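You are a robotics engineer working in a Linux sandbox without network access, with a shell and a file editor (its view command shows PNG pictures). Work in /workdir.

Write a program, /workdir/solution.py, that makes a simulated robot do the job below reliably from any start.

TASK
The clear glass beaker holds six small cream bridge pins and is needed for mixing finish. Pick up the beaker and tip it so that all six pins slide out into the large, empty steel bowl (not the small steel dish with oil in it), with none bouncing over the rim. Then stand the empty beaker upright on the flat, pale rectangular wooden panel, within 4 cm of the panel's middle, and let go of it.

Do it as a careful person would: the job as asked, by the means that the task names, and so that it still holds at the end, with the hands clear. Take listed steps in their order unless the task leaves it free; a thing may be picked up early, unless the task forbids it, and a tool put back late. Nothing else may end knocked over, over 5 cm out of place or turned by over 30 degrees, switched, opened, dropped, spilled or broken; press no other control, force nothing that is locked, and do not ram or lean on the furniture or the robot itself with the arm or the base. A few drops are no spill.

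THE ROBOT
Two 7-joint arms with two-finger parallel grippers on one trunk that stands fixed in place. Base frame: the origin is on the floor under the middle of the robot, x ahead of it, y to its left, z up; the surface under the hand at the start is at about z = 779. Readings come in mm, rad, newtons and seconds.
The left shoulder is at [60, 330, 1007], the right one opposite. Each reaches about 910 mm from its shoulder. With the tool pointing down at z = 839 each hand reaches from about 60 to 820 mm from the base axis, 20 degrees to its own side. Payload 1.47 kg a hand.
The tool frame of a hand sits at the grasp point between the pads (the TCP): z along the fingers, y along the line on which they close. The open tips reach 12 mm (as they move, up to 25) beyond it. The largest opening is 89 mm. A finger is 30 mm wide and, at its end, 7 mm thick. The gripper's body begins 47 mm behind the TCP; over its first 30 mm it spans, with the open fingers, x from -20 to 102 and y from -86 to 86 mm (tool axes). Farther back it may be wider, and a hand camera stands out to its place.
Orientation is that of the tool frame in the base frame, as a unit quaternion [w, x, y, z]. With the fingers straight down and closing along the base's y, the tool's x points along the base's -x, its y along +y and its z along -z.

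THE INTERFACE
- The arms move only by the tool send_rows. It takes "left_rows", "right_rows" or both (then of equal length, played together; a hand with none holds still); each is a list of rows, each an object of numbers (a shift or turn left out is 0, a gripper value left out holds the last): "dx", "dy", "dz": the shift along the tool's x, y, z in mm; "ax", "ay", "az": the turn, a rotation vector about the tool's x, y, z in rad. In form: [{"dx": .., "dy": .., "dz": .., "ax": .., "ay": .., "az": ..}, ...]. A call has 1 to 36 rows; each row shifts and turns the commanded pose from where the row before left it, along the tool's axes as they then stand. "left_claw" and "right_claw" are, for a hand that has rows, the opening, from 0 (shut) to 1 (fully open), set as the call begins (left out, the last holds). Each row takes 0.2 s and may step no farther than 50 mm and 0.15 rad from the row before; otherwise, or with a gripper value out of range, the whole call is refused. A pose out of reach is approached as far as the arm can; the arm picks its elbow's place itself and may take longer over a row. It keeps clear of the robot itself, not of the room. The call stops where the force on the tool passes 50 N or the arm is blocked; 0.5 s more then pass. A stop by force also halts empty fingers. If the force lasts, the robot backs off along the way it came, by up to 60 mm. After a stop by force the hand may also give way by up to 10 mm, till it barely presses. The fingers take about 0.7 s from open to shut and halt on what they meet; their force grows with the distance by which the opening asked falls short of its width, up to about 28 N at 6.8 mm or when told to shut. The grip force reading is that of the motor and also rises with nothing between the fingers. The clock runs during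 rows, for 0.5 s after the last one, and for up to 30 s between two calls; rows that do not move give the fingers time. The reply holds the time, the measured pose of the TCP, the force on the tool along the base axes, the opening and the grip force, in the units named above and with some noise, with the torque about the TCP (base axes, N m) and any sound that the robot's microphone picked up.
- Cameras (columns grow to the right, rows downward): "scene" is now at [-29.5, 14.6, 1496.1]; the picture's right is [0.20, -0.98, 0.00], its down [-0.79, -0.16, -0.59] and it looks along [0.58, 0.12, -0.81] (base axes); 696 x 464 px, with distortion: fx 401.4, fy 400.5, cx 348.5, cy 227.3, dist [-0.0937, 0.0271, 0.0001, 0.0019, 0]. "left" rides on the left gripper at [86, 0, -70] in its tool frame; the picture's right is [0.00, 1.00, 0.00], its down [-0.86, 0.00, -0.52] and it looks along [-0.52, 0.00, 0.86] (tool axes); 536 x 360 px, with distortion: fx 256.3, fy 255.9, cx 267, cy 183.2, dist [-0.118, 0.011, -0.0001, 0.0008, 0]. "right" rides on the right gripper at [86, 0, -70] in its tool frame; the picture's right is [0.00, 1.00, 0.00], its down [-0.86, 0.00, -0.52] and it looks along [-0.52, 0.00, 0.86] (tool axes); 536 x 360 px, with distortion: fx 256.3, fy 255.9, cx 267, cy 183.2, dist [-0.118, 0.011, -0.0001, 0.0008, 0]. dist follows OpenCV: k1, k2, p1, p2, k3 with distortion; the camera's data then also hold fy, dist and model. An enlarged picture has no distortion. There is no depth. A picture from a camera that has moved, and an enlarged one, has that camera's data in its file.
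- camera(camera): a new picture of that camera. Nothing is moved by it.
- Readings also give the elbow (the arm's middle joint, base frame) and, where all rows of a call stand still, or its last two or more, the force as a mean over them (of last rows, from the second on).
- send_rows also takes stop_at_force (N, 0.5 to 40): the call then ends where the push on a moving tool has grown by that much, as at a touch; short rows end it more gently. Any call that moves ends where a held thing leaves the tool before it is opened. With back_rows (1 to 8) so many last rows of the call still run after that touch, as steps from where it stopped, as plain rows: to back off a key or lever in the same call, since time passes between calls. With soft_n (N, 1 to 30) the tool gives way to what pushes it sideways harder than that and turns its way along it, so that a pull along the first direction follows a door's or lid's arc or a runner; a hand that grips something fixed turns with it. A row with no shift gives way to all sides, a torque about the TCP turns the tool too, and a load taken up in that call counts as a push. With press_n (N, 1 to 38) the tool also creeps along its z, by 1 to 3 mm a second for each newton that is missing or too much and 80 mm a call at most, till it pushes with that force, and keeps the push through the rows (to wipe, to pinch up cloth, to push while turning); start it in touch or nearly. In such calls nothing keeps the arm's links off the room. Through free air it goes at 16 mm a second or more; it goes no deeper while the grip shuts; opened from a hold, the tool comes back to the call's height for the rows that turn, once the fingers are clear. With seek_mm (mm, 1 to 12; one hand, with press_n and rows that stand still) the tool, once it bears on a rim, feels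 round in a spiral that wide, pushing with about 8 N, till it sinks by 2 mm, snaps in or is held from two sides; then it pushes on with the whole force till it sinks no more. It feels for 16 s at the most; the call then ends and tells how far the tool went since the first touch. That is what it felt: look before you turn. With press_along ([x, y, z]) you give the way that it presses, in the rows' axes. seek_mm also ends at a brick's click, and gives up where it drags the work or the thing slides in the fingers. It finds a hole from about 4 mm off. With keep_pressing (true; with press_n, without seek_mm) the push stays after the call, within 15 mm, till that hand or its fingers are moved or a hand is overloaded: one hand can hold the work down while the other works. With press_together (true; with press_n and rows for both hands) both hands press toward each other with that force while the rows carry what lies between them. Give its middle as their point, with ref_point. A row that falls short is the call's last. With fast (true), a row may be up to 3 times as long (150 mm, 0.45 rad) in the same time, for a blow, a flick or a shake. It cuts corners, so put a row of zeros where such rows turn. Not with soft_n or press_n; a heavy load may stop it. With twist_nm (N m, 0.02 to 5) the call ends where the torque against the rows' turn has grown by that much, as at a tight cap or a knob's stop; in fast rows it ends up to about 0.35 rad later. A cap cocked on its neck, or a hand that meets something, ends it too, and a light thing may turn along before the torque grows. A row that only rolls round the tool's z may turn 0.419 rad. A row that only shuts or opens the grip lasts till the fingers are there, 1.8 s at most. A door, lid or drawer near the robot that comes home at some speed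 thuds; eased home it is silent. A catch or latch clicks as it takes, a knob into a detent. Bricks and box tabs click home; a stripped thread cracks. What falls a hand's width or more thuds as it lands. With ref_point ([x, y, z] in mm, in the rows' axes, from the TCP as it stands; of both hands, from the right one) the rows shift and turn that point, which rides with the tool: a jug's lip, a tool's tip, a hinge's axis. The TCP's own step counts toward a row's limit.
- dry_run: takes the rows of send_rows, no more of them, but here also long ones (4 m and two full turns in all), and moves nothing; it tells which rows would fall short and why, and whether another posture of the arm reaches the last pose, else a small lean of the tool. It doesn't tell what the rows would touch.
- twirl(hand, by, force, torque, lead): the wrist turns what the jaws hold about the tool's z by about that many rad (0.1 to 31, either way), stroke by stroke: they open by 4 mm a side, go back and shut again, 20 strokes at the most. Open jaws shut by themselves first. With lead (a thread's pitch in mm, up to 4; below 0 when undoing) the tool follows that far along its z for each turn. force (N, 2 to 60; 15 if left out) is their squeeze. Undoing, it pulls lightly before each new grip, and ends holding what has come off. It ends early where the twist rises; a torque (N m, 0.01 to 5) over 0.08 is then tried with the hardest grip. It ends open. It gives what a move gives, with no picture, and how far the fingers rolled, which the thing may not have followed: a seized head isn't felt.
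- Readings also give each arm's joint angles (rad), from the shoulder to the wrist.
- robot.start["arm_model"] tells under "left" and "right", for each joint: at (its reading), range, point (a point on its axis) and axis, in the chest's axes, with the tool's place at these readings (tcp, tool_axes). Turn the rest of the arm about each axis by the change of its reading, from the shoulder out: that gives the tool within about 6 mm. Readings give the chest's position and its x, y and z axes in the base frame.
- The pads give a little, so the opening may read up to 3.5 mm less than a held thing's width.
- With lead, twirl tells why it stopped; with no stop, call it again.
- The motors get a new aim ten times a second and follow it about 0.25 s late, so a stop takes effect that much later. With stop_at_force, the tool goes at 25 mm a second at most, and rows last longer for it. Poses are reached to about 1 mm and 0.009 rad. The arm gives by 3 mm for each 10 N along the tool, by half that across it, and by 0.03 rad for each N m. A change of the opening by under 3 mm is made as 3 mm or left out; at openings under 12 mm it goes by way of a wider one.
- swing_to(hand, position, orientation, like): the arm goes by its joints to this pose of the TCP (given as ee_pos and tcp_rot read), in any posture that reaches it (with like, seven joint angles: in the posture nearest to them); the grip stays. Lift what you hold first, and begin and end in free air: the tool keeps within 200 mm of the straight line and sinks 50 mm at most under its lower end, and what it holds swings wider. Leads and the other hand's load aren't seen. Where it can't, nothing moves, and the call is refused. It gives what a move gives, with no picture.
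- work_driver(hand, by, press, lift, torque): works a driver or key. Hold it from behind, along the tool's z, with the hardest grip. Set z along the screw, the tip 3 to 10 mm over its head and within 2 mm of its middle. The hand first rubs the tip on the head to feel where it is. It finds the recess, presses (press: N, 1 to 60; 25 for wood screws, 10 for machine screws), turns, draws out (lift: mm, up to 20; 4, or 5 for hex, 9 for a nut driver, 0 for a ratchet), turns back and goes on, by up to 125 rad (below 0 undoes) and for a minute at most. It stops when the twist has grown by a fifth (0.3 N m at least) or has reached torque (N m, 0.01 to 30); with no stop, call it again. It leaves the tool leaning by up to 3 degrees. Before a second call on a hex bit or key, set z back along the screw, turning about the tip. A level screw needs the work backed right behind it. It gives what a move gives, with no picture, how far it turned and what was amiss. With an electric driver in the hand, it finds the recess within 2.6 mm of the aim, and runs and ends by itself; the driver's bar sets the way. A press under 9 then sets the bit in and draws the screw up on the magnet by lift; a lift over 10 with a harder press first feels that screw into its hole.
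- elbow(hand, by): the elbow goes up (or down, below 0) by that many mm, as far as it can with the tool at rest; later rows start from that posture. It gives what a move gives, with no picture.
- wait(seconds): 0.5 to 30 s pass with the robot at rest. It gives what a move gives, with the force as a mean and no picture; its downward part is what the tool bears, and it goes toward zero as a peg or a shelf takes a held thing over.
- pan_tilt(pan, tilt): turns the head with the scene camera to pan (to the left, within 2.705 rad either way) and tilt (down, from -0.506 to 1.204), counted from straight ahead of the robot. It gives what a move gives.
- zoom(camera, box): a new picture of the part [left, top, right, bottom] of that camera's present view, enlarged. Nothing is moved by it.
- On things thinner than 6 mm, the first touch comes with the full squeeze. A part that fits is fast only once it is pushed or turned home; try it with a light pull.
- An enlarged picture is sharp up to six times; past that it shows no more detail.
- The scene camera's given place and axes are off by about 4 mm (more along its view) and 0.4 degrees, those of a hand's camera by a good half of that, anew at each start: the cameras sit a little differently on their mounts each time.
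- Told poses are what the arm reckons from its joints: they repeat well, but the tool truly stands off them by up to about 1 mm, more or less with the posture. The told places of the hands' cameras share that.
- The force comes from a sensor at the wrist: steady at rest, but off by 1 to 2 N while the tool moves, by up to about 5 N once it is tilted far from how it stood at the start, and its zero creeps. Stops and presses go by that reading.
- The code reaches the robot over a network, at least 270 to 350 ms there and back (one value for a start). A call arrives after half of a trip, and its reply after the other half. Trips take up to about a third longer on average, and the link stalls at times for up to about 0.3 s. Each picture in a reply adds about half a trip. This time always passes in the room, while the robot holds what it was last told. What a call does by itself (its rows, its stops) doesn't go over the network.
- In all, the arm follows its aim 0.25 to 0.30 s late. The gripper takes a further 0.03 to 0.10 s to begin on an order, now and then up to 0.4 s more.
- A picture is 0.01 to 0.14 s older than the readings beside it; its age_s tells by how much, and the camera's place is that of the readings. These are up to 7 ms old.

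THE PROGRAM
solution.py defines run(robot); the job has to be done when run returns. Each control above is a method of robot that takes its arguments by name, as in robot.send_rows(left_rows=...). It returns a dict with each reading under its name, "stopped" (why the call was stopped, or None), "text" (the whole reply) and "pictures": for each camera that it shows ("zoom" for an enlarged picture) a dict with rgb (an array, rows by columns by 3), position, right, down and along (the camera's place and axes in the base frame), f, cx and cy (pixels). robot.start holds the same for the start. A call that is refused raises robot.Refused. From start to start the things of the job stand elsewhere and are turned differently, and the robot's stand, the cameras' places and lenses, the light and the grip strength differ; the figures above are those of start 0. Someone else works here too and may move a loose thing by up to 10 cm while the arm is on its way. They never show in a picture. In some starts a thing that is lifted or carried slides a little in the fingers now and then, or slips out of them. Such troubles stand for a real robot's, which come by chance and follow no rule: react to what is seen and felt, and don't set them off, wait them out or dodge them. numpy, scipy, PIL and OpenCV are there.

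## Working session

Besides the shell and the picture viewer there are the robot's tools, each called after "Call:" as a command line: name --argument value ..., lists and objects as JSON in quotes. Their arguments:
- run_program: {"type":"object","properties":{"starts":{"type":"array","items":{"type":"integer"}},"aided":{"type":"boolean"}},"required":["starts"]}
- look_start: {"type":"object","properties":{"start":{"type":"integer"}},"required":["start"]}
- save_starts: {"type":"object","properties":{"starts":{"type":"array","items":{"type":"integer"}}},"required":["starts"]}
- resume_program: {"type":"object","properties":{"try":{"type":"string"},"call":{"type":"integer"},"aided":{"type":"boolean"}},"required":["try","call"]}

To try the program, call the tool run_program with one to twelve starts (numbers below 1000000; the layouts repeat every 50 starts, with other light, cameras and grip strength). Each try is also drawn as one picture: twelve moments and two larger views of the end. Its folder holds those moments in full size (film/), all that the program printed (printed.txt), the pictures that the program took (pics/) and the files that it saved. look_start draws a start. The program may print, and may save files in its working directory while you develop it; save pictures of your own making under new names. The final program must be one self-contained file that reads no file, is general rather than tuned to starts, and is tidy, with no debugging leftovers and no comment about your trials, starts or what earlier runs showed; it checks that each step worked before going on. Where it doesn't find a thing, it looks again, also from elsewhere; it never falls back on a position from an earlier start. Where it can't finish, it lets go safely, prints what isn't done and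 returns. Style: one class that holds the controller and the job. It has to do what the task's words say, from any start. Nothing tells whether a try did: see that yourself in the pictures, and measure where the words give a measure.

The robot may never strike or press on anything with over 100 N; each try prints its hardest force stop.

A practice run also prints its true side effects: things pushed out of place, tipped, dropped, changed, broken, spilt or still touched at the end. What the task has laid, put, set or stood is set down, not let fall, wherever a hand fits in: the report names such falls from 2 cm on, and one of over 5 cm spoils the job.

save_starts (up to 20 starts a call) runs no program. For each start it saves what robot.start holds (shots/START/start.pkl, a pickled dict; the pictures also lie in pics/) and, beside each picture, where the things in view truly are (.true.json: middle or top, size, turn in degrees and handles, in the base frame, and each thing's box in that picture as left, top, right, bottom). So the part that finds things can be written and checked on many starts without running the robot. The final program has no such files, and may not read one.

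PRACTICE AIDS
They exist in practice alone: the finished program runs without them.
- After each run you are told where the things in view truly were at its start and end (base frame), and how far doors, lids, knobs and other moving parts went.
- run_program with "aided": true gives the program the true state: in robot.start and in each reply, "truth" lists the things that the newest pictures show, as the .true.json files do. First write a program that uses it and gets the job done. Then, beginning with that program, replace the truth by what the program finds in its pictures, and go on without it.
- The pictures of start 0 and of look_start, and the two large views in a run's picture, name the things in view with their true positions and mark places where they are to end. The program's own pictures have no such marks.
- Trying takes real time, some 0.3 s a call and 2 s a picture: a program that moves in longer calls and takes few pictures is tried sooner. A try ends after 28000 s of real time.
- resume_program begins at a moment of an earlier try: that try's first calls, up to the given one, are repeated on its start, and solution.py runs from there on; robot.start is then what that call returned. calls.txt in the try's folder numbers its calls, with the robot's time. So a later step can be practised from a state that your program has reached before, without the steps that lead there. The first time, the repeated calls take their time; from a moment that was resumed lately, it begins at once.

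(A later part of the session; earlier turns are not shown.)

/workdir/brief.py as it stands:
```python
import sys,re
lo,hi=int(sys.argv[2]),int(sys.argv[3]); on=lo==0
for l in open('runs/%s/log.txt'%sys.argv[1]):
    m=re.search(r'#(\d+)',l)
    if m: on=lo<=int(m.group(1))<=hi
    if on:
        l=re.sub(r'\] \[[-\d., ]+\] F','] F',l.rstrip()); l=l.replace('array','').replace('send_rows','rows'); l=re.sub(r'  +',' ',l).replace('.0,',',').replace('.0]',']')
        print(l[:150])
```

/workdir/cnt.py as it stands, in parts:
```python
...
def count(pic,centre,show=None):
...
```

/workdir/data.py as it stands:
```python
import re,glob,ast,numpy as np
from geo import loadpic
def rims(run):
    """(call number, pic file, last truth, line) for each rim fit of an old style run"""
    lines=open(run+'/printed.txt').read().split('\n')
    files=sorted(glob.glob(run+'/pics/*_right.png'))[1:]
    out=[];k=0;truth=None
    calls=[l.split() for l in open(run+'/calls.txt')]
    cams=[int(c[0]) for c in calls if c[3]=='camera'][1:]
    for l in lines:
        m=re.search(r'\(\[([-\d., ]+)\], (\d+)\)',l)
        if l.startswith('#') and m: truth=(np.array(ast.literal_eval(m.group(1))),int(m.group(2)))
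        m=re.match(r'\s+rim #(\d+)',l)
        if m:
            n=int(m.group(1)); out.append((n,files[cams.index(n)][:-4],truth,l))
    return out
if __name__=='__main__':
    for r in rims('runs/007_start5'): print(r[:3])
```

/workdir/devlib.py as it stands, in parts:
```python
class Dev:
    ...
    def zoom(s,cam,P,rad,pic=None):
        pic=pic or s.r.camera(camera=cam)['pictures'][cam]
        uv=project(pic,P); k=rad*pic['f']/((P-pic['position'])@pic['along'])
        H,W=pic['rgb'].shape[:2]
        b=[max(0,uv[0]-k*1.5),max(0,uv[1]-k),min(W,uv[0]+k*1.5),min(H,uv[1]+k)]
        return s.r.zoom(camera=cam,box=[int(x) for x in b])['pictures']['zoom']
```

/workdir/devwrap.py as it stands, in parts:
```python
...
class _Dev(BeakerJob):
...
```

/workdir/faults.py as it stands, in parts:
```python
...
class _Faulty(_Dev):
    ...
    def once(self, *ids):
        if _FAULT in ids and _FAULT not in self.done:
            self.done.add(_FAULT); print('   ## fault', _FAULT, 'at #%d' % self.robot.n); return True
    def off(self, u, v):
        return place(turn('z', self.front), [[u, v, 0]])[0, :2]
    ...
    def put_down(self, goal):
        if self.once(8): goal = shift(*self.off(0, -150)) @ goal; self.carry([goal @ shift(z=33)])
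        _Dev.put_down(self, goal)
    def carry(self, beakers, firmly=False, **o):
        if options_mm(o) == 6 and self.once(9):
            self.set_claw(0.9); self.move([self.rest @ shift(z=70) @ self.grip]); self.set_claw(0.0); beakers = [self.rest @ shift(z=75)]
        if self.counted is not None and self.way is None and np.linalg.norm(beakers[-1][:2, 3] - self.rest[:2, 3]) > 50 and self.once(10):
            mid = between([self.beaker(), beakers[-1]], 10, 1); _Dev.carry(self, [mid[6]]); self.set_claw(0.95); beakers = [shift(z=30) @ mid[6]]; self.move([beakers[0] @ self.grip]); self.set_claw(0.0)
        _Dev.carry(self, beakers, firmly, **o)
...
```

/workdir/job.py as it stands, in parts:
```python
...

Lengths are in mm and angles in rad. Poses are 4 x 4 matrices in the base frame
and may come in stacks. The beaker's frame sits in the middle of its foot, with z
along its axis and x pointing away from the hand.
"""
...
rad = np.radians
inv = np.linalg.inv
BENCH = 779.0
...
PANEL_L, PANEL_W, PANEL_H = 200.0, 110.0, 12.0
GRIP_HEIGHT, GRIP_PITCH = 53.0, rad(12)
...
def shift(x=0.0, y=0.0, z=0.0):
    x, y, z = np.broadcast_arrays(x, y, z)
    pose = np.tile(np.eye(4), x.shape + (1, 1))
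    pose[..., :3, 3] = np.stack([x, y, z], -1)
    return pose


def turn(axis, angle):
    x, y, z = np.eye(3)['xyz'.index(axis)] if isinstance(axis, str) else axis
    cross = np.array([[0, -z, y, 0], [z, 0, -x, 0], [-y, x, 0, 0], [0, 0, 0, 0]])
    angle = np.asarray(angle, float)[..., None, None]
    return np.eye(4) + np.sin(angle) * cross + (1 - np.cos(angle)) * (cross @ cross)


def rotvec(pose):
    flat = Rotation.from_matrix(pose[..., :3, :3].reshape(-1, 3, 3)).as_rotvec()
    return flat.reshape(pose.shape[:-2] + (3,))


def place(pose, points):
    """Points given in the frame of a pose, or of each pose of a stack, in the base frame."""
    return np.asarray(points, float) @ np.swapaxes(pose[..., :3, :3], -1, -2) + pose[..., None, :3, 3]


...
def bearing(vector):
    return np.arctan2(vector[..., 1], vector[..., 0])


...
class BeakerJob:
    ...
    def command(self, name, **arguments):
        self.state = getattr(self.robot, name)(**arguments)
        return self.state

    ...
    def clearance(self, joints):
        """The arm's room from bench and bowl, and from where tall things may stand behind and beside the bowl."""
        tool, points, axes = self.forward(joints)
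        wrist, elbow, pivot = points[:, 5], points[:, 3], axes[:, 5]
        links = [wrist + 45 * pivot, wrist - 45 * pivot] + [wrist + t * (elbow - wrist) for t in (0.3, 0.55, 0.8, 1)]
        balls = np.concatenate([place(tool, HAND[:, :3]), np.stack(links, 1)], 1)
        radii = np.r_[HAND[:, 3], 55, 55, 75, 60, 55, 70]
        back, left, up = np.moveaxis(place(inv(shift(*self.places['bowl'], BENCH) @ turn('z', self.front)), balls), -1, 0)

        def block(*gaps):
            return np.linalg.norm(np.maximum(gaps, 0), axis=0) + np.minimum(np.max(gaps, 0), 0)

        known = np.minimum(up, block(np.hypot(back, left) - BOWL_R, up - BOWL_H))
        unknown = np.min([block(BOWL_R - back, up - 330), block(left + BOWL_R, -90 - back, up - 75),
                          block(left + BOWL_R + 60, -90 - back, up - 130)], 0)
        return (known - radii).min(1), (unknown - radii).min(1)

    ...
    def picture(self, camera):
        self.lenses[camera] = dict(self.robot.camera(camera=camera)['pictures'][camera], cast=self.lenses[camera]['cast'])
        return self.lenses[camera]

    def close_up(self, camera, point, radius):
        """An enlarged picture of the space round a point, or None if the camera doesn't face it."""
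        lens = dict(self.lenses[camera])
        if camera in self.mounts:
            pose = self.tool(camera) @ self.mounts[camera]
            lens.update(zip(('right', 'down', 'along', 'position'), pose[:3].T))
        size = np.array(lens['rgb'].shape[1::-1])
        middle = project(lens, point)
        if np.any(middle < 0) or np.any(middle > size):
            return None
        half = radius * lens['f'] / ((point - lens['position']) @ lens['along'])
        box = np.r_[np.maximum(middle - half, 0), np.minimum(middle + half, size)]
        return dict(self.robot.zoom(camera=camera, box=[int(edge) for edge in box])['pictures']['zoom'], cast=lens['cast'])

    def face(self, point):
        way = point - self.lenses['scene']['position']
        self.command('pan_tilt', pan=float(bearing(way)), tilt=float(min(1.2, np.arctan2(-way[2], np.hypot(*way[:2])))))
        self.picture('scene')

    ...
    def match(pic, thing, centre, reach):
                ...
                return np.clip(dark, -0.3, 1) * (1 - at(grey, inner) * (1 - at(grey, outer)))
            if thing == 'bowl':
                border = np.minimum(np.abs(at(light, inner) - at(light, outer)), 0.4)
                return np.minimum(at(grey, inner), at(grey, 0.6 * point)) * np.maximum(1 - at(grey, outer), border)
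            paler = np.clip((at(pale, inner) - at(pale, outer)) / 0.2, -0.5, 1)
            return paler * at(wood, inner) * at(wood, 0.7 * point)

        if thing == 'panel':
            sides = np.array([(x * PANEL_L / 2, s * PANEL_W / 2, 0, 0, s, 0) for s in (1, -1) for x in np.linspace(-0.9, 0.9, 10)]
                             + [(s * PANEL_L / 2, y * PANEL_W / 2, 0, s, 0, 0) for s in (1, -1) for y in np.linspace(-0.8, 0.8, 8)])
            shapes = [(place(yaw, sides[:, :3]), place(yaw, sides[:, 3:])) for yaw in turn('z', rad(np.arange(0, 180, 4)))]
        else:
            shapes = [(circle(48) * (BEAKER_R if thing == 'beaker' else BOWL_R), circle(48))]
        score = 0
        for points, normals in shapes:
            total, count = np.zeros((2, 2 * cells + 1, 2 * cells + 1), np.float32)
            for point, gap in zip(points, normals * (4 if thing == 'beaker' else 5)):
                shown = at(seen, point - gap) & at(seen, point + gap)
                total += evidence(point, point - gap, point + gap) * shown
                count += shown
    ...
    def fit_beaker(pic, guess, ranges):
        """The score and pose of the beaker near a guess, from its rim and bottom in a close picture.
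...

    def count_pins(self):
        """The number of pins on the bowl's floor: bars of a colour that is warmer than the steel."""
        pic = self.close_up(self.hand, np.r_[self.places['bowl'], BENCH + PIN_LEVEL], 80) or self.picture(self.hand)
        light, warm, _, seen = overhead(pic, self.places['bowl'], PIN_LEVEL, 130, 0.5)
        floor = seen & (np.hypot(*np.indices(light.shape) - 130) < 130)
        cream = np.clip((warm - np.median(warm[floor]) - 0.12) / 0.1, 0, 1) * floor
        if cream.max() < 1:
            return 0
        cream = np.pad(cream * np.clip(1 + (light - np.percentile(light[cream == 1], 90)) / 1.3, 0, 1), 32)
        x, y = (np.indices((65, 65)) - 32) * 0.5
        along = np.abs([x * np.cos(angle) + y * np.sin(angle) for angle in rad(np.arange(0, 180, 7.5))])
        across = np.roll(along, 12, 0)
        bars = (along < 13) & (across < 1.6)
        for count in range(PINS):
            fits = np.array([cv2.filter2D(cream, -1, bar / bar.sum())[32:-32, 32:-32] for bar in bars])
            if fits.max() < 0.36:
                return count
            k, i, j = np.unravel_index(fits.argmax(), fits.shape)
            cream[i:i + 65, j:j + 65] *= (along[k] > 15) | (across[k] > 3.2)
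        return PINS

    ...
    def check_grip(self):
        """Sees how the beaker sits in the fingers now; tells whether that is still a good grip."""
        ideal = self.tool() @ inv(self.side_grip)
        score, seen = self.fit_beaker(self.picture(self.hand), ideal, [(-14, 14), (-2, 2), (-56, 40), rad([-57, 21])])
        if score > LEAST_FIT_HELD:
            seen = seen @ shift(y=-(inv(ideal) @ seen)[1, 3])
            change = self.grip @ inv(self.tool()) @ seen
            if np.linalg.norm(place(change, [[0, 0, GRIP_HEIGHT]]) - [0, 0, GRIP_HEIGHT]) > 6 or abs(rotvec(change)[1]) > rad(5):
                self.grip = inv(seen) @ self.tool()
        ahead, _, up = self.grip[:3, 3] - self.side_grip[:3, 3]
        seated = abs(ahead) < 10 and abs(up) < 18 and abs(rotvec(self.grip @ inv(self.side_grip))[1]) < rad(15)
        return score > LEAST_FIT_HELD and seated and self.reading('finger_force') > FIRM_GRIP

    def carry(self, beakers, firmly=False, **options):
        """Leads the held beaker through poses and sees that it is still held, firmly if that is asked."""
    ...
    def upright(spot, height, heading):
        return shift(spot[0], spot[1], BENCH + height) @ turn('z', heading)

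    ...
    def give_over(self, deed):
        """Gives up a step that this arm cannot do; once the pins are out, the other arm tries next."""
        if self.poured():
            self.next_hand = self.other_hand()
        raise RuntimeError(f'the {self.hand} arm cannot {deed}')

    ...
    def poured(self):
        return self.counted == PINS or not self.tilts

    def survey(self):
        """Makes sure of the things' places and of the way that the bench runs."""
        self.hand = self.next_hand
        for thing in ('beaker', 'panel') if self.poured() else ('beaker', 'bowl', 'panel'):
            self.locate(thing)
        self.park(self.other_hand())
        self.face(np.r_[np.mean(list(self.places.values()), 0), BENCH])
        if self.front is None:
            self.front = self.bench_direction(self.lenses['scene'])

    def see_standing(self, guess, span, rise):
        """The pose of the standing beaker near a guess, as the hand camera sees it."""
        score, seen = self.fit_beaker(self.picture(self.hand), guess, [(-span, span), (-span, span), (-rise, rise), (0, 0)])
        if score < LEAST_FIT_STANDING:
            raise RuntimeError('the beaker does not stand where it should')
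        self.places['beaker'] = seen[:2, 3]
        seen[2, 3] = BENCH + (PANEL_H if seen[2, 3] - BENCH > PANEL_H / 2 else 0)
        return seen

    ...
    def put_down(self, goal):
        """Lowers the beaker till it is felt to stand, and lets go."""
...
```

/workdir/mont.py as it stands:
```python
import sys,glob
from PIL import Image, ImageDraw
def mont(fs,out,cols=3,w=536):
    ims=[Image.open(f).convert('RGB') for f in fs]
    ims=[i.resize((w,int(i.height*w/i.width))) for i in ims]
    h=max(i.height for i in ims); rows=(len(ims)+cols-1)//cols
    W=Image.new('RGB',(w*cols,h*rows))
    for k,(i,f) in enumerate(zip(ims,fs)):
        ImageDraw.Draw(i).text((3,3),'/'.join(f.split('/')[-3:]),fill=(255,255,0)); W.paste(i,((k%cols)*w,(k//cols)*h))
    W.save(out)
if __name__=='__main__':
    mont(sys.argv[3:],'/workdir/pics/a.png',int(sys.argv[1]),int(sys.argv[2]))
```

```bash
cd /workdir && cp job.py job_before_tidy.py && python3 - <<'EOF'
s=open('job.py').read()
def rep(a,b):
    global s
    assert s.count(a)==1,(s.count(a),a)
    s=s.replace(a,b)
rep("""Lengths are in mm and angles in rad. Poses are 4 x 4 matrices in the base frame
and may come in stacks. The beaker's frame sits in the middle of its foot, with z
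along its axis and x pointing away from the hand.""",
"""Lengths are in mm, the tilts of the pour in degrees and other angles in rad. Poses
are 4 x 4 matrices in the base frame and may come in stacks. The beaker's frame sits
in the middle of its foot, with z along its axis and x pointing away from the hand.""")
rep("""        back, left, up = np.moveaxis(place(inv(shift(*self.places['bowl'], BENCH) @ turn('z', self.front)), balls), -1, 0)
""","""        bowl = self.upright(self.places['bowl'], 0, self.front)
        back, left, up = np.moveaxis(place(inv(bowl), balls), -1, 0)
""")
rep("""        self.lenses[camera] = dict(self.robot.camera(camera=camera)['pictures'][camera], cast=self.lenses[camera]['cast'])
        return self.lenses[camera]
""","""        pic = self.robot.camera(camera=camera)['pictures'][camera]
        self.lenses[camera] = dict(pic, cast=self.lenses[camera]['cast'])
        return self.lenses[camera]
""")
rep("""        return dict(self.robot.zoom(camera=camera, box=[int(edge) for edge in box])['pictures']['zoom'], cast=lens['cast'])
""","""        pic = self.robot.zoom(camera=camera, box=[int(edge) for edge in box])['pictures']['zoom']
        return dict(pic, cast=lens['cast'])
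""")
rep("""        self.command('pan_tilt', pan=float(bearing(way)), tilt=float(min(1.2, np.arctan2(-way[2], np.hypot(*way[:2])))))
""","""        tilt = min(1.2, np.arctan2(-way[2], np.hypot(*way[:2])))
        self.command('pan_tilt', pan=float(bearing(way)), tilt=float(tilt))
""")
rep("""            sides = np.array([(x * PANEL_L / 2, s * PANEL_W / 2, 0, 0, s, 0) for s in (1, -1) for x in np.linspace(-0.9, 0.9, 10)]
                             + [(s * PANEL_L / 2, y * PANEL_W / 2, 0, s, 0, 0) for s in (1, -1) for y in np.linspace(-0.8, 0.8, 8)])
            shapes = [(place(yaw, sides[:, :3]), place(yaw, sides[:, 3:])) for yaw in turn('z', rad(np.arange(0, 180, 4)))]
""","""            sides = [(x, s, 0, 0, s, 0) for s in (1, -1) for x in np.linspace(-0.9, 0.9, 10)]
            ends = [(s, y, 0, s, 0, 0) for s in (1, -1) for y in np.linspace(-0.8, 0.8, 8)]
            edge = np.array(sides + ends) * [PANEL_L / 2, PANEL_W / 2, 1, 1, 1, 1]
            yaws = turn('z', rad(np.arange(0, 180, 4)))
            shapes = list(zip(place(yaws, edge[:, :3]), place(yaws, edge[:, 3:])))
""")
rep("""        score, seen = self.fit_beaker(self.picture(self.hand), ideal, [(-14, 14), (-2, 2), (-56, 40), rad([-57, 21])])
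""","""        ranges = [(-14, 14), (-2, 2), (-56, 40), rad([-57, 21])]
        score, seen = self.fit_beaker(self.picture(self.hand), ideal, ranges)
""")
rep("""            if np.linalg.norm(place(change, [[0, 0, GRIP_HEIGHT]]) - [0, 0, GRIP_HEIGHT]) > 6 or abs(rotvec(change)[1]) > rad(5):
""","""            slide = np.linalg.norm(place(change, [[0, 0, GRIP_HEIGHT]]) - [0, 0, GRIP_HEIGHT])
            if slide > 6 or abs(rotvec(change)[1]) > rad(5):
""")
rep("""        score, seen = self.fit_beaker(self.picture(self.hand), guess, [(-span, span), (-span, span), (-rise, rise), (0, 0)])
""","""        ranges = [(-span, span), (-span, span), (-rise, rise), (0, 0)]
        score, seen = self.fit_beaker(self.picture(self.hand), guess, ranges)
""")
open('job.py','w').write(s)
EOF
awk 'length>120{print FILENAME": "FNR": "length}' job.py; python3 -m pyflakes job.py 2>&1 | head
python3 - <<'EOF'
s=open('/workdir/faults.py').read()
s=s.replace("self.counted is not None","self.poured()")
s=s.replace("""    def survey(self):
""","""    def count_pins(self):
        n = _Dev.count_pins(self)
        if _FAULT == 13 and self.tilts: return 5
        if _FAULT == 15: return 5
        return n
    def survey(self):
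""")
s=s.replace("""        _Dev.put_down(self, goal)
""","""        if self.poured() and self.once(14): goal = shift(*self.off(0, 36)) @ goal; self.carry([goal @ shift(z=33)])
        _Dev.put_down(self, goal)
""")
open('/workdir/faults.py','w').write(s)
EOF
cat job.py devwrap.py faults.py > solution.py && python3 -c "import solution" ; rm -f log.txt; ls runs | tail -5
```

```text
python3.13: No module named pyflakes
011_start510
011_start614
011_start717
011_start820
011_start901
```

Call:
run_program --starts '[1338,1331,1336,1339,1427,1112,723,1216,1513]' --aided true

```text
start 1338: the program ran to its end; ended at 172 s after 77 calls; force stops 0; side effects: none; picture: runs/012_start1338/film.png
truly, at the start (base frame, mm): mixing beaker middle [395.0, -78.0, 827.0], turned -90.0 degrees; steel parts dish middle [691.0, -300.0, 800.0], turned -177.0 degrees; bridge pin middle [407.0, -93.0, 786.0], turned -90.0 degrees; bridge pin middle [395.0, -97.0, 792.0], turned -90.0 degrees; spruce panel middle [308.0, 181.0, 785.0], turned -63.0 degrees; spare rosewood fretboard middle [535.0, 10.0, 783.0], turned -90.0 degrees
truly, at the end (base frame, mm): mixing beaker middle [307.0, 179.0, 839.0], turned -62.0 degrees; steel parts dish middle [691.0, -300.0, 800.0], turned -177.0 degrees; bridge pin middle [685.0, -316.0, 796.0], turned 114.0 degrees; bridge pin middle [706.0, -301.0, 796.0], turned 15.0 degrees; spruce panel middle [308.0, 181.0, 785.0], turned -64.0 degrees; spare rosewood fretboard middle [535.0, 10.0, 783.0], turned -90.0 degrees; bone saddle blank middle [573.0, -110.0, 781.0], turned -90.0 degrees; bone saddle blank middle [587.0, -113.0, 781.0], turned -90.0 degrees; bone saddle blank middle [600.0, -116.0, 781.0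], turned -90.0 degrees; polishing cloth middle [653.0, 328.0, 782.0], its own corners [[560.0, 425.0, 784.0], [554.0, 241.0, 782.0], [740.0, 234.0, 783.0], [745.0, 418.0, 782.0]], 100% lying open; oil dish middle [665.0, -100.0, 791.0], turned -90.0 degrees
truly, parts that move: bench scale tare button slides from 0 (shut) to 2 (open) mm: -0 at the start, -0 to -0 on the way, -0 at the end; second right small parts cabinet drawer slides from 0 (shut) to 125 (open) mm: 0 at the start, 0 to 0 on the way, 0 at the end; top right small parts cabinet drawer slides from 0 (shut) to 125 (open) mm: 0 at the start, 0 to 0 on the way, 0 at the end; second third small parts cabinet drawer slides from 0 (shut) to 125 (open) mm: 0 at the start, 0 to 0 on the way, 0 at the end; third third small parts cabinet drawer slides from 0 (shut) to 125 (open) mm: 0 at the start, 0 to 0 on the way, 0 at the end; top third small parts cabinet drawer slides from 0 (shut) to 125 (open) mm: 0 at the start, 0 to 0 on the way, 0 at the end; third right small parts cabinet drawer slides from 0 (shut) to 125 (open) mm: 0 at the start, 0 to 0 on the way, 0 at the end
   !! slid #27 [ 5.   0.  -3.6] -6 deg
   !! slid #35 [ 1.2 -0.  -0.8] -0 deg
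   !! slid #43 [ 5.2  0.  -4.5] -7 deg
   !! slid #45 [ 1.7  0.  -1.8] -0 deg
Done: the pins lie in the bowl and the beaker stands on the panel.

start 1331: the program ran to its end; ended at 168 s after 77 calls; force stops 0; side effects: none; picture: runs/012_start1331/film.png
truly, at the start (base frame, mm): mixing beaker middle [495.0, 72.0, 827.0], turned -90.0 degrees; steel parts dish middle [801.0, -233.0, 800.0], turned -179.0 degrees; spruce panel middle [497.0, 231.0, 785.0], turned -93.0 degrees
truly, at the end (base frame, mm): mixing beaker middle [499.0, 232.0, 839.0], turned -112.0 degrees; steel parts dish middle [801.0, -233.0, 800.0], turned -179.0 degrees; spruce panel middle [497.0, 231.0, 785.0], turned -93.0 degrees; spare rosewood fretboard middle [635.0, 160.0, 783.0], turned -90.0 degrees; bone saddle blank middle [673.0, 40.0, 781.0], turned -90.0 degrees; bone saddle blank middle [687.0, 37.0, 781.0], turned -90.0 degrees; bone saddle blank middle [700.0, 34.0, 781.0], turned -90.0 degrees; oil dish middle [765.0, 50.0, 791.0], turned -90.0 degrees; bench scale tare button middle [844.0, 130.0, 798.0], slid to -0.0 (shut 0.0, open 2.0); felt oiling pad middle [840.0, 60.0, 805.0], turned -90.0 degrees
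truly, parts that move: bench scale tare button slides from 0 (shut) to 2 (open) mm: -0 at the start, -0 to -0 on the way, -0 at the end; vice jaw slides from 0 (shut) to 80 (open) mm: -0 at the start, -0 to -0 on the way, -0 at the end; top right small parts cabinet drawer slides from 0 (shut) to 125 (open) mm: 0 at the start, 0 to 0 on the way, 0 at the end; vice screw bar turns from 0 (shut) to 200 (open) degrees: -0 at the start, -0 to -0 on the way, -0 at the end; second third small parts cabinet drawer slides from 0 (shut) to 125 (open) mm: 0 at the start, 0 to 0 on the way, 0 at the end; top third small parts cabinet drawer slides from 0 (shut) to 125 (open) mm: 0 at the start, 0 to 0 on the way, 0 at the end; bottom right small parts cabinet drawer slides from 0 (shut) to 125 (open) mm: 0 at the start, 0 to 0 on the way, 0 at the end; second right small parts cabinet drawer slides from 0 (shut) to 125 (open) mm: 0 at the start, 0 to 0 on the way, 0 at the end
Done: the pins lie in the bowl and the beaker stands on the panel.

start 1336: the program ran to its end; ended at 178 s after 78 calls; force stops 0; side effects: none; picture: runs/012_start1336/film.png
truly, at the start (base frame, mm): mixing beaker middle [401.0, -370.0, 827.0], turned -135.0 degrees; steel parts dish middle [427.0, -764.0, 800.0], turned -53.0 degrees; bridge pin middle [409.0, -370.0, 786.0], turned -132.0 degrees; bridge pin middle [404.0, -355.0, 786.0], turned -117.0 degrees; spruce panel middle [616.0, -112.0, 785.0], turned 108.0 degrees; cover screw bag middle [606.0, -777.0, 1022.0], turned -135.0 degrees; bone saddle blank middle [504.0, -518.0, 781.0], turned -135.0 degrees; saddle screw bag middle [675.0, -708.0, 1024.0], turned -135.0 degrees; bone saddle blank middle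 [512.0, -530.0, 781.0], turned -135.0 degrees; bone saddle blank middle [519.0, -542.0, 781.0], turned -135.0 degrees; rod nut bag middle [537.0, -845.0, 1021.0], turned -135.0 degrees; spare rosewood fretboard middle [562.0, -406.0, 783.0], turned -135.0 degrees; top second small parts cabinet drawer middle [628.0, -800.0, 1027.0], slid to 0.0 (shut 0.0, open 125.0); lock washer bag middle [605.0, -776.0, 952.0], turned -135.0 degrees; top left small parts cabinet drawer middle [697.0, -731.0, 1027.0], slid to 0.0 (shut 0.0, open 125.0); pot nut bag middle [674.0, -708.0, 950.0], turned -135.0 degrees
truly, at the end (base frame, mm): mixing beaker middle [618.0, -103.0, 839.0], turned -125.0 degrees; steel parts dish middle [427.0, -764.0, 800.0], turned -53.0 degrees; spruce panel middle [616.0, -112.0, 785.0], turned 108.0 degrees; spare rosewood fretboard middle [562.0, -406.0, 783.0], turned -135.0 degrees; polishing cloth middle [870.0, -265.0, 782.0], its own corners [[873.0, -131.0, 784.0], [739.0, -257.0, 782.0], [865.0, -393.0, 783.0], [1000.0, -267.0, 782.0]], 100% lying open; output jack middle [933.0, -85.0, 801.0], turned -125.0 degrees; black jack wire middle [926.0, -65.0, 802.0]; white jack wire middle [941.0, -104.0, 802.0]; felt waxing pad middle [849.0, -438.0, 805.0], turned -135.0 degrees; jack soldering jig middle [933.0, -85.0, 789.0], turned -125.0 degrees; bone saddle blank middle [504.0, -518.0, 781.0], turned -135.0 degrees; bone saddle blank middle [512.0, -530.0, 781.0], turned -135.0 degrees; bone saddle blank middle [519.0, -542.0, 781.0], turned -135.0 degrees
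truly, parts that move: top second small parts cabinet drawer slides from 0 (shut) to 125 (open) mm: 0 at the start, 0 to 0 on the way, 0 at the end; top left small parts cabinet drawer slides from 0 (shut) to 125 (open) mm: 0 at the start, 0 to 0 on the way, 0 at the end; bench scale tare button slides from 0 (shut) to 2 (open) mm: -0 at the start, -0 to -0 on the way, -0 at the end; vice jaw slides from 0 (shut) to 80 (open) mm: -0 at the start, -0 to -0 on the way, -0 at the end; third right small parts cabinet drawer slides from 0 (shut) to 125 (open) mm: 0 at the start, 0 to 0 on the way, 0 at the end; third third small parts cabinet drawer slides from 0 (shut) to 125 (open) mm: 0 at the start, 0 to 0 on the way, 0 at the end; bottom right small parts cabinet drawer slides from 0 (shut) to 125 (open) mm: 0 at the start, 0 to 0 on the way, 0 at the end; second right small parts cabinet drawer slides from 0 (shut) to 125 (open) mm: 0 at the start, 0 to 0 on the way, 0 at the end
   !! slid #43 [ 8.7  0.  -3. ] -11 deg
   !! slid #45 [ 0.5 -0.   0.8] 0 deg
Done: the pins lie in the bowl and the beaker stands on the panel.

start 1339: the program ran to its end; ended at 172 s after 78 calls; force stops 0; side effects: none; picture: runs/012_start1339/film.png
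truly, at the start (base frame, mm): mixing beaker middle [495.0, 72.0, 827.0], turned -90.0 degrees; steel parts dish middle [677.0, -258.0, 801.0], turned 171.0 degrees; spruce panel middle [459.0, 435.0, 785.0], turned 141.0 degrees
truly, at the end (base frame, mm): mixing beaker middle [457.0, 434.0, 839.0], turned -110.0 degrees; steel parts dish middle [677.0, -258.0, 801.0], turned 171.0 degrees; spruce panel middle [459.0, 435.0, 785.0], turned 141.0 degrees; spare rosewood fretboard middle [635.0, 160.0, 783.0], turned -90.0 degrees; polishing cloth middle [753.0, 478.0, 782.0], its own corners [[660.0, 575.0, 784.0], [654.0, 390.0, 782.0], [840.0, 384.0, 783.0], [846.0, 568.0, 782.0]], 100% lying open; black jack wire middle [651.0, 659.0, 802.0]; output jack middle [670.0, 650.0, 801.0], turned -80.0 degrees; white jack wire middle [689.0, 641.0, 802.0]; jack soldering jig middle [670.0, 650.0, 789.0], turned -80.0 degrees
truly, parts that move: bench scale tare button slides from 0 (shut) to 2 (open) mm: -0 at the start, -0 to -0 on the way, -0 at the end; vice jaw slides from 0 (shut) to 80 (open) mm: -0 at the start, -0 to -0 on the way, -0 at the end; vice screw bar turns from 0 (shut) to 200 (open) degrees: -0 at the start, -0 to -0 on the way, -0 at the end; second right small parts cabinet drawer slides from 0 (shut) to 125 (open) mm: 0 at the start, 0 to 0 on the way, 0 at the end; third right small parts cabinet drawer slides from 0 (shut) to 125 (open) mm: 0 at the start, 0 to 0 on the way, 0 at the end; second third small parts cabinet drawer slides from 0 (shut) to 125 (open) mm: 0 at the start, 0 to 0 on the way, 0 at the end; top third small parts cabinet drawer slides from 0 (shut) to 125 (open) mm: 0 at the start, 0 to 0 on the way, 0 at the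 end; spare tuning machine key turns from 0 (shut) to 360 (open) degrees: 0 at the start, 0 to 0 on the way, 0 at the end
Done: the pins lie in the bowl and the beaker stands on the panel.

start 1427: the program ran to its end; ended at 155 s after 84 calls; force stops 0; side effects: none; picture: runs/012_start1427/film.png
truly, at the start (base frame, mm): mixing beaker middle [495.0, 22.0, 827.0], turned -90.0 degrees; steel parts dish middle [633.0, -314.0, 800.0], turned 0.0 degrees; spruce panel middle [449.0, 327.0, 785.0], turned 43.0 degrees
truly, at the end (base frame, mm): mixing beaker middle [447.0, 330.0, 839.0], turned -96.0 degrees; steel parts dish middle [633.0, -314.0, 800.0], turned 0.0 degrees; spruce panel middle [449.0, 327.0, 785.0], turned 43.0 degrees; spare rosewood fretboard middle [635.0, 110.0, 783.0], turned -90.0 degrees; bone saddle blank middle [673.0, -10.0, 781.0], turned -90.0 degrees; bone saddle blank middle [687.0, -13.0, 781.0], turned -90.0 degrees; polishing cloth middle [753.0, 428.0, 782.0], its own corners [[660.0, 525.0, 784.0], [654.0, 341.0, 782.0], [840.0, 334.0, 783.0], [845.0, 518.0, 782.0]], 100% lying open; bone saddle blank middle [700.0, -16.0, 781.0], turned -90.0 degrees
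truly, parts that move: bench scale tare button slides from 0 (shut) to 2 (open) mm: -0 at the start, -0 to -0 on the way, -0 at the end; vice jaw slides from 0 (shut) to 80 (open) mm: -0 at the start, -0 to -0 on the way, -0 at the end; vice screw bar turns from 0 (shut) to 200 (open) degrees: -0 at the start, -0 to -0 on the way, -0 at the end; third right small parts cabinet drawer slides from 0 (shut) to 125 (open) mm: 0 at the start, 0 to 0 on the way, 0 at the end; bottom right small parts cabinet drawer slides from 0 (shut) to 125 (open) mm: 0 at the start, 0 to 0 on the way, 0 at the end; third third small parts cabinet drawer slides from 0 (shut) to 125 (open) mm: 0 at the start, 0 to 0 on the way, 0 at the end; second right small parts cabinet drawer slides from 0 (shut) to 125 (open) mm: 0 at the start, 0 to 0 on the way, 0 at the end; spare tuning machine key turns from 0 (shut) to 360 (open) degrees: 0 at the start, 0 to 0 on the way, 0 at the end
   ## fault 14 at #39
Setback: the beaker stands too far from the middle of the panel.
Done: the pins lie in the bowl and the beaker stands on the panel.

start 1112: the program ran to its end; ended at 103 s after 49 calls; force stops 0; side effects: none; picture: runs/012_start1112/film.png
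truly, at the start (base frame, mm): mixing beaker middle [495.0, -28.0, 827.0], turned -90.0 degrees; steel parts dish middle [632.0, -306.0, 800.0], turned 108.0 degrees; bridge pin middle [507.0, -43.0, 786.0], turned -90.0 degrees; spruce panel middle [455.0, 169.0, 785.0], turned -27.0 degrees
truly, at the end (base frame, mm): mixing beaker middle [451.0, 165.0, 839.0], turned -93.0 degrees; steel parts dish middle [632.0, -306.0, 800.0], turned 108.0 degrees; bridge pin middle [651.0, -258.0, 796.0], turned -56.0 degrees; spruce panel middle [455.0, 169.0, 785.0], turned -27.0 degrees; spare rosewood fretboard middle [635.0, 60.0, 783.0], turned -90.0 degrees; bone saddle blank middle [673.0, -60.0, 781.0], turned -90.0 degrees; bone saddle blank middle [686.0, -63.0, 781.0], turned -90.0 degrees; bone saddle blank middle [700.0, -66.0, 781.0], turned -90.0 degrees; oil dish middle [765.0, -50.0, 791.0], turned -90.0 degrees
truly, parts that move: bench scale tare button slides from 0 (shut) to 2 (open) mm: -0 at the start, -0 to -0 on the way, -0 at the end; vice jaw slides from 0 (shut) to 80 (open) mm: -0 at the start, -0 to -0 on the way, -0 at the end; vice screw bar turns from 0 (shut) to 200 (open) degrees: -0 at the start, -0 to -0 on the way, -0 at the end; second right small parts cabinet drawer slides from 0 (shut) to 125 (open) mm: 0 at the start, 0 to 0 on the way, 0 at the end; third right small parts cabinet drawer slides from 0 (shut) to 125 (open) mm: 0 at the start, 0 to 0 on the way, 0 at the end; second third small parts cabinet drawer slides from 0 (shut) to 125 (open) mm: 0 at the start, 0 to 0 on the way, 0 at the end; top third small parts cabinet drawer slides from 0 (shut) to 125 (open) mm: 0 at the start, 0 to 0 on the way, 0 at the end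; top right small parts cabinet drawer slides from 0 (shut) to 125 (open) mm: 0 at the start, 0 to 0 on the way, 0 at the end
   ## fault 11 at #0
   !! slid #27 [ 7.   0.  -5.1] -5 deg
   !! slid #29 [ 2.7  0.  -1.2] -0 deg
Done: the pins lie in the bowl and the beaker stands on the panel.

start 723: the program ran to its end; ended at 147 s after 77 calls; force stops 0; side effects: none; picture: runs/012_start723/film.png
truly, at the start (base frame, mm): mixing beaker middle [495.0, 22.0, 827.0], turned -90.0 degrees; steel parts dish middle [611.0, -231.0, 800.0], turned 92.0 degrees; spruce panel middle [510.0, 188.0, 785.0], turned -75.0 degrees
truly, at the end (base frame, mm): mixing beaker middle [510.0, 185.0, 839.0], turned -80.0 degrees; steel parts dish middle [611.0, -231.0, 800.0], turned 92.0 degrees; bridge pin middle [574.0, -202.0, 796.0], turned -66.0 degrees; bridge pin middle [595.0, -204.0, 796.0], turned -102.0 degrees; spruce panel middle [510.0, 188.0, 785.0], turned -75.0 degrees; spare rosewood fretboard middle [635.0, 110.0, 783.0], turned -90.0 degrees; polishing cloth middle [753.0, 428.0, 782.0], its own corners [[660.0, 525.0, 784.0], [654.0, 340.0, 782.0], [840.0, 334.0, 783.0], [846.0, 518.0, 782.0]], 100% lying open; bone saddle blank middle [673.0, -10.0, 781.0], turned -90.0 degrees; bone saddle blank middle [686.0, -13.0, 781.0], turned -90.0 degrees; felt waxing pad middle [860.0, 290.0, 805.0], turned -90.0 degrees; bone saddle blank middle [700.0, -16.0, 781.0], turned -90.0 degrees; output jack middle [670.0, 600.0, 801.0], turned -80.0 degrees; black jack wire middle [651.0, 609.0, 802.0]; white jack wire middle [689.0, 591.0, 802.0]; jack soldering jig middle [670.0, 600.0, 789.0], turned -80.0 degrees; oil dish middle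 [765.0, 0.0, 791.0], turned -90.0 degrees
truly, parts that move: bench scale tare button slides from 0 (shut) to 2 (open) mm: -0 at the start, -0 to -0 on the way, -0 at the end; vice jaw slides from 0 (shut) to 80 (open) mm: -0 at the start, -0 to -0 on the way, -0 at the end; vice screw bar turns from 0 (shut) to 200 (open) degrees: -0 at the start, -0 to -0 on the way, -0 at the end
   ## fault 7 at #36
Setback: the right arm cannot reach the panel.
Done: the pins lie in the bowl and the beaker stands on the panel.

start 1216: the program ran to its end; ended at 114 s after 50 calls; force stops 0; side effects: none; picture: runs/012_start1216/film.png
truly, at the start (base frame, mm): mixing beaker middle [495.0, 22.0, 827.0], turned -90.0 degrees; steel parts dish middle [674.0, -275.0, 800.0], turned 54.0 degrees; spruce panel middle [429.0, 196.0, 785.0], turned 77.0 degrees; spare rosewood fretboard middle [635.0, 110.0, 783.0], turned -90.0 degrees
truly, at the end (base frame, mm): mixing beaker middle [456.0, 9.0, 827.0], turned -89.0 degrees; steel parts dish middle [674.0, -275.0, 800.0], turned 54.0 degrees; bridge pin middle [695.0, -224.0, 796.0], turned 142.0 degrees; bridge pin middle [648.0, -254.0, 796.0], turned -28.0 degrees; bridge pin middle [658.0, -288.0, 796.0], turned -150.0 degrees; bridge pin middle [632.0, -260.0, 796.0], turned 0.0 degrees; bridge pin middle [728.0, -274.0, 796.0], turned -99.0 degrees; bridge pin middle [680.0, -241.0, 796.0], turned -49.0 degrees; spruce panel middle [429.0, 196.0, 785.0], turned 77.0 degrees; bone saddle blank middle [673.0, -10.0, 781.0], turned -90.0 degrees; bone saddle blank middle [686.0, -13.0, 781.0], turned -90.0 degrees; bone saddle blank middle [700.0, -16.0, 781.0], turned -90.0 degrees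; spare rosewood fretboard middle [635.0, 110.0, 783.0], turned -90.0 degrees; oil dish middle [765.0, 0.0, 791.0], turned -90.0 degrees; felt oiling pad middle [840.0, 10.0, 805.0], turned -90.0 degrees; bench scale tare button middle [844.0, 80.0, 798.0], slid to -0.0 (shut 0.0, open 2.0)
truly, parts that move: bench scale tare button slides from 0 (shut) to 2 (open) mm: -0 at the start, -0 to -0 on the way, -0 at the end; vice jaw slides from 0 (shut) to 80 (open) mm: -0 at the start, -0 to -0 on the way, -0 at the end; vice screw bar turns from 0 (shut) to 200 (open) degrees: -0 at the start, -0 to -0 on the way, -0 at the end; second right small parts cabinet drawer slides from 0 (shut) to 125 (open) mm: 0 at the start, 0 to 0 on the way, 0 at the end; top right small parts cabinet drawer slides from 0 (shut) to 125 (open) mm: 0 at the start, 0 to 0 on the way, 0 at the end; third right small parts cabinet drawer slides from 0 (shut) to 125 (open) mm: 0 at the start, 0 to 0 on the way, 0 at the end
   ## fault 12 at #33
Setback: injected.
Setback: injected.
Setback: injected.
Setback: injected.
Setback: injected.
Setback: injected.
Setback: injected.
Setback: injected.
Setback: injected.
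Setback: injected.
Setback: injected.
   !! STOP #48 stopped in row 13 (right hand): the force on the tool changed by as much as was asked; the commanded pose now lies on th
Not done: the beaker does not stand on the middle of the panel.

start 1513: the program ran to its end; ended at 162 s after 77 calls; force stops 0; side effects: none; picture: runs/012_start1513/film.png
truly, at the start (base frame, mm): mixing beaker middle [545.0, 22.0, 827.0], turned -90.0 degrees; steel parts dish middle [685.0, -290.0, 800.0], turned -143.0 degrees; spruce panel middle [463.0, 167.0, 785.0], turned -164.0 degrees
truly, at the end (base frame, mm): mixing beaker middle [460.0, 167.0, 839.0], turned -96.0 degrees; steel parts dish middle [685.0, -290.0, 800.0], turned -143.0 degrees; spruce panel middle [463.0, 167.0, 785.0], turned -164.0 degrees; spare rosewood fretboard middle [685.0, 110.0, 783.0], turned -90.0 degrees; bone saddle blank middle [723.0, -10.0, 781.0], turned -90.0 degrees; bone saddle blank middle [736.0, -13.0, 781.0], turned -90.0 degrees; bone saddle blank middle [750.0, -16.0, 781.0], turned -90.0 degrees; oil dish middle [815.0, 0.0, 791.0], turned -90.0 degrees
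truly, parts that move: bench scale tare button slides from 0 (shut) to 2 (open) mm: -0 at the start, -0 to -0 on the way, -0 at the end; vice jaw slides from 0 (shut) to 80 (open) mm: -0 at the start, -0 to -0 on the way, -0 at the end; vice screw bar turns from 0 (shut) to 200 (open) degrees: -0 at the start, -0 to -0 on the way, -0 at the end; second right small parts cabinet drawer slides from 0 (shut) to 125 (open) mm: 0 at the start, 0 to 0 on the way, 0 at the end; top right small parts cabinet drawer slides from 0 (shut) to 125 (open) mm: 0 at the start, 0 to 0 on the way, 0 at the end; third right small parts cabinet drawer slides from 0 (shut) to 125 (open) mm: 0 at the start, 0 to 0 on the way, 0 at the end
   !! slid #27 [5.7 0.  1.9] -5 deg
   !! slid #31 [ 1.2 -0.   4. ] 0 deg
   !! count 5
Not done: 5 of the 6 pins were seen in the bowl.
```

```bash
cd /workdir && grep -h "count" runs/012_start1513/log.txt | cut -c1-260; echo; python3 brief.py 012_start1336 41 46; echo; python3 brief.py 012_start1112 26 30; echo;  python3 brief.py 012_start1338 26 28; for r in runs/012_*; do echo $r $(grep -h "  count" $r/log.txt | awk '{print $2}'); done
```

```text
     count 5 [[710.0, -280.0, 796.0], [679.0, -287.0, 807.0], [653.0, -295.0, 796.0], [684.0, -258.0, 796.0], [695.0, -274.0, 796.0], [716.0, -244.0, 796.0]]
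>>    !! count 5
     count 6 [[710.0, -280.0, 796.0], [679.0, -287.0, 807.0], [653.0, -295.0, 796.0], [684.0, -258.0, 796.0], [695.0, -274.0, 796.0], [716.0, -244.0, 796.0]]
     count 6 [[710.0, -280.0, 796.0], [679.0, -287.0, 807.0], [653.0, -295.0, 796.0], [684.0, -258.0, 796.0], [695.0, -274.0, 796.0], [716.0, -244.0, 796.0]]

 rim #41 0.56 in hand [1.2 1.8 0.5] pitch -0.8 tilt 97.6 err (([-1.3, 2.6, 1.2]), 98)
#42 98s rows r n29 [398, -766, 901] F [0.1, 0.5, -0.8] op 70.0 20.2 ([393, -774, 899], 132)
 rim #43 0.58 in hand [ 9. 2.3 -0.6] pitch -10.5 tilt 121.9 err (([-4.5, -2.8, -4.8]), 132)
>> !! slid #43 [ 8.7 0. -3. ] -11 deg
#44 107s rows r n31 [329, -831, 996] F [-0.5, 0.1, -0.7] op 70.0 20.1 ([329, -834, 987], 65)
 rim #45 0.66 in hand [0.5 1.7 0.8] pitch -0.0 tilt 65.4 err (([-2.1, 2.3, 2.6]), 65)
>> !! slid #45 [ 0.5 -0. 0.8] 0 deg
 match #46 bowl reach 130 0.73 [ 424.1 -763.3] err [-2.9 0.7]
 count 6 [[436, -759, 796], [427, -734, 796], [399, -737, 796], [447, -746, 796], [435, -737, 796], [395, -758, 796]]
 strain min 0.08 of 24 [-0.96, 0.36, 0.33, 1.99, -1.17, 1.08, -0.74]

#26 52s rows r n12 [616, -362, 894] F [0, 0.3, -0.8] op 69.7 27.9 ([617, -367, 889], 98)
 rim #27 0.51 in hand [ 7.4 0. -4.1] pitch -5.3 tilt 92.2 err (([ 1. , -6.3, -5.7]), 97)
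>> !! slid #27 [ 7. 0. -5.1] -5 deg
#28 60s rows r n27 [615, -331, 891] F [0, 0.3, -0.7] op 69.7 27.9 ([616, -338, 890], 130)
 rim #29 0.59 in hand [ 2.7 0.5 -1.3] pitch 0.0 tilt 130.3 err (([-0.5, -2.9, 0.7]), 130)
>> !! slid #29 [ 2.7 0. -1.2] -0 deg
#30 68s rows r n26 [614, -424, 990] F [0.1, 0.2, -1.1] op 69.7 27.5 ([616, -424, 982], 55)

#26 52s rows r n12 [676, -356, 893] F [0.4, -0.6, -1.7] op 68.0 27.8 ([676, -361, 892], 98)
 rim #27 0.56 in hand [ 5.3 -1.5 -2.7] pitch -5.6 tilt 92.5 err (([ 3.4, -4.6, -6.7]), 98)
>> !! slid #27 [ 5. 0. -3.6] -6 deg
#28 60s rows r n27 [675, -326, 891] F [0.6, 0.2, -1.9] op 68.0 27.4 ([676, -331, 892], 130)
runs/012_start1112 6
runs/012_start1216 6
runs/012_start1331 6 6 6
runs/012_start1336 6 6 6
runs/012_start1338 6 6 6
runs/012_start1339 6 6 6
runs/012_start1427 6
runs/012_start1513 5 6 6
runs/012_start723 6
```

```bash
cd /workdir && cat evalall.py; ls runs/012_start1112/pics | head -50; cat margins.py | head -60
```

```text
from lowcases import *
import job, job_beam, time
from multiprocessing import Pool
np.set_printoptions(precision=2,suppress=True,linewidth=200)
C=[c+(None,) for c in cases(every=5)]
for r in sorted(glob.glob('runs/0*')):
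    if r[5:8]>='008':
        for f in fits(r):
            if f['ranges'][3][0]==0 and f['n']%3==0 and f['score']>0.5: C.append((r[5:],f['n'],f['file'],f['guess'],np.array(f['truth']['centre']),f['truth']['tilt'],'stand',f['ranges']))
def one(c):
    p=loadpic(c[2]); out=[]
    for M,rg in ((job_beam,[(-14, 18), (-3, 3), (-56, 40), rad([-24, 18])]),(job,[(-14, 14), (-2, 2), (-56, 40), rad([-57, 21])])):
        t0=time.process_time()
        s,B=M.BeakerJob.fit_beaker(p,c[3],c[7] or rg)
        out.append((s,np.linalg.norm(place(B,[[0,0,47.5]])[0]-c[4]),abs(np.degrees(np.arccos(np.clip(B[2,2],-1,1)))-c[5]),time.process_time()-t0))
    return out
if __name__=='__main__':
    cv2.setNumThreads(1)
    with Pool(2) as P: R=np.array(P.map(one,C))
    for kind in (True,False,'stand'):
        r=R[[str(c[6])==str(kind) for c in C]]
        print(kind,len(r),'mean',r.mean(0).ravel(),'max',r.max(0).ravel(),'min score',r.min(0)[:,0])
    for c,r in zip(C,R):
        if r[1,1]>8 or r[1,2]>3.5: print(c[:2],c[6],r[:,:3].ravel())
000_left.json
000_left.png
000_right.json
000_right.png
000_scene.json
000_scene.png
001_zoom.json
001_zoom.png
002_zoom.json
002_zoom.png
003_zoom.json
003_zoom.png
007_scene.json
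007_scene.png
010_right.json
010_right.png
012_right.json
012_right.png
015_right.json
015_right.png
017_right.json
017_right.png
020_right.json
020_right.png
024_right.json
024_right.png
027_right.json
027_right.png
028_right.json
028_right.png
031_right.json
031_right.png
032_right.json
032_right.png
035_right.json
035_right.png
038_right.json
038_right.png
041_right.json
041_right.png
042_right.json
042_right.png
043_zoom.json
043_zoom.png
046_right.json
046_right.png
047_zoom.json
047_zoom.png
050_right.json
050_right.png
from lowcases import *
from multiprocessing import Pool
np.set_printoptions(precision=2,suppress=True,linewidth=200)
def one(c):
    p=loadpic(c[2]); out=[]
    for band in ([-57,-33],[-30,18]):
        s,B=BeakerJob.fit_beaker(p,c[3],[(-14,14),(-2,2),(-56,6),rad(band)])
        out.append((s,np.linalg.norm(place(B,[[0,0,47.5]])[0]-c[4])))
    return out
if __name__=='__main__':
    cv2.setNumThreads(1); C=cases()
    with Pool(2) as P: R=np.array(P.map(one,C))
    good=R[:,:,1].argmin(1); i=np.arange(len(R)); margin=R[i,good,0]-R[i,1-good,0]
    print(np.sort(margin)); print([(c[1],round(m,2)) for c,m in zip(C,margin) if '820' in c[0]])
```

```bash
cd /workdir && cat lowcases.py; python3 mont.py 3 536 runs/012_start1112/pics/024_right.png runs/012_start1112/pics/027_right.png runs/012_start1112/pics/028_right.png runs/012_start1112/pics/031_right.png runs/012_start1112/pics/032_right.png runs/012_start1112/pics/035_right.png; python3 brief.py 012_start1112 18 34
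```

```text
from fitdata import *
from data import rims
from job import *
from rimfit import MOUNT, campose
sg=shift(-4, 0, GRIP_HEIGHT) @ turn('y', np.pi / 2 + GRIP_PITCH) @ turn('z', np.pi)
def cases(every=0):
    C=[]
    for r in sorted(glob.glob('runs/0*')):
        if r[5:8]<'008': continue
        try: F=fits(r)
        except Exception as e: continue
        for f in F:
            if f['ranges'][3][0]!=0 and f['truth']:
                low=np.linalg.norm((inv(f['guess'])@np.r_[f['truth']['centre'],1])[:3]-[0,0,47.5])>16
                if low or (every and f['n']%every==0): C.append((r[5:],f['n'],f['file'],f['guess'],np.array(f['truth']['centre']),f['truth']['tilt'],low))
    for n,f,truth,l in rims('runs/007_start5'):
        if n>=21 and n<=41: C.append(('007_5',n,f,campose(loadpic(f))@inv(MOUNT)@inv(sg),truth[0],truth[1],True))
    return C
if __name__=='__main__':
    from PIL import Image, ImageDraw
    C=cases(); print(len(C),[(c[0],c[1]) for c in C])
    want=[('011_start820',24),('011_start820',31),('009_start31',61),('007_5',21),('007_5',31),('010_start38',27)]
    T=[]
    for c in C:
        if c[:2] not in want: continue
        p=loadpic(c[2]); im=Image.fromarray(p['rgb']).resize((1072,720),Image.BICUBIC); dr=ImageDraw.Draw(im); txt='%s #%d'%c[:2]
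        for band,col in (([-60,-33],(255,0,0)),([-15,18],(0,255,0))):
            s,B=BeakerJob.fit_beaker(p,c[3],[(-14,40),(-3,3),(-56,10),rad(band)])
            for u,v in 2*project(p,place(B,np.r_[circle(24)*35+[0,0,94],circle(24)*31.4+[0,0,3]]))+0.5: dr.ellipse((u-1,v-1,u+1,v+1),fill=col)
            txt+='\n%.2f pitch %.0f err %.0f'%(s,np.degrees(rotvec(inv(c[3])@B)[1]),np.linalg.norm(place(B,[[0,0,47.5]])[0]-c[4]))
        im=im.crop((280,220,800,720)); ImageDraw.Draw(im).text((4,4),txt,fill=(255,255,0)); T.append(np.array(im))
    Image.fromarray(np.vstack([np.hstack(T[:3]),np.hstack(T[3:])])).save('pics/b.png')
#18 34s rows r n8 [496, -35, 877] F [-0.4, 0, -1.1] op 69.7 27.5 ([495, -28, 871], 0)
 rim #19 0.66 in hand [ 1.3 -0. -2.2] pitch -0.8 tilt 0.9 err (([ 0.8, -1.8, -1.9]), 0)
 strain min 0.00 of 24 [1.39, 1.21, -1.42, 1.96, 0.47, 0.82, -1.7]
#20 40s rows r n18 [615, -421, 988] F [-0.3, 0.5, -1.1] op 69.7 27.9 ([617, -421, 980], 55)
 rim #21 0.61 in hand [ 2.8 0.5 -3.2] pitch -1.1 tilt 54.0 err (([-0.8, -3.1, -2.4]), 55)
 match #22 bowl reach 130 0.90 [ 631.3 -308.3] err [-0.7 -2.3]
#23 46s rows r n17 [616, -372, 907] F [0.2, 0.3, -0.8] op 69.7 28.1 ([618, -376, 901], 85)
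 rim #24 0.53 in hand [ 3.3 -0. -2.7] pitch -1.1 tilt 83.9 err (([ 0.5, -4. , -1.5]), 85)
 match #25 bowl reach 130 0.80 [ 631.8 -311.8] err [-0.2 -5.8]
#26 52s rows r n12 [616, -362, 894] F [0, 0.3, -0.8] op 69.7 27.9 ([617, -367, 889], 98)
 rim #27 0.51 in hand [ 7.4 0. -4.1] pitch -5.3 tilt 92.2 err (([ 1. , -6.3, -5.7]), 97)
>> !! slid #27 [ 7. 0. -5.1] -5 deg
#28 60s rows r n27 [615, -331, 891] F [0, 0.3, -0.7] op 69.7 27.9 ([616, -338, 890], 130)
 rim #29 0.59 in hand [ 2.7 0.5 -1.3] pitch 0.0 tilt 130.3 err (([-0.5, -2.9, 0.7]), 130)
>> !! slid #29 [ 2.7 0. -1.2] -0 deg
#30 68s rows r n26 [614, -424, 990] F [0.1, 0.2, -1.1] op 69.7 27.5 ([616, -424, 982], 55)
 rim #31 0.63 in hand [ 1.2 0.5 -2.5] pitch 0.4 tilt 55.5 err (([-1.1, -3. , -1.2]), 55)
 match #32 bowl reach 130 0.86 [ 631.3 -308.3] err [-0.7 -2.3]
 count 6 [[651, -258, 796], [619, -326, 796], [618, -288, 796], [603, -262, 796], [614, -281, 800], [642, -272, 796]]
#34 77s rows r n18 [496, -38, 879] F [-0.1, -0.2, -1.4] op 69.7 27.5 ([496, -31, 873], 0)
```

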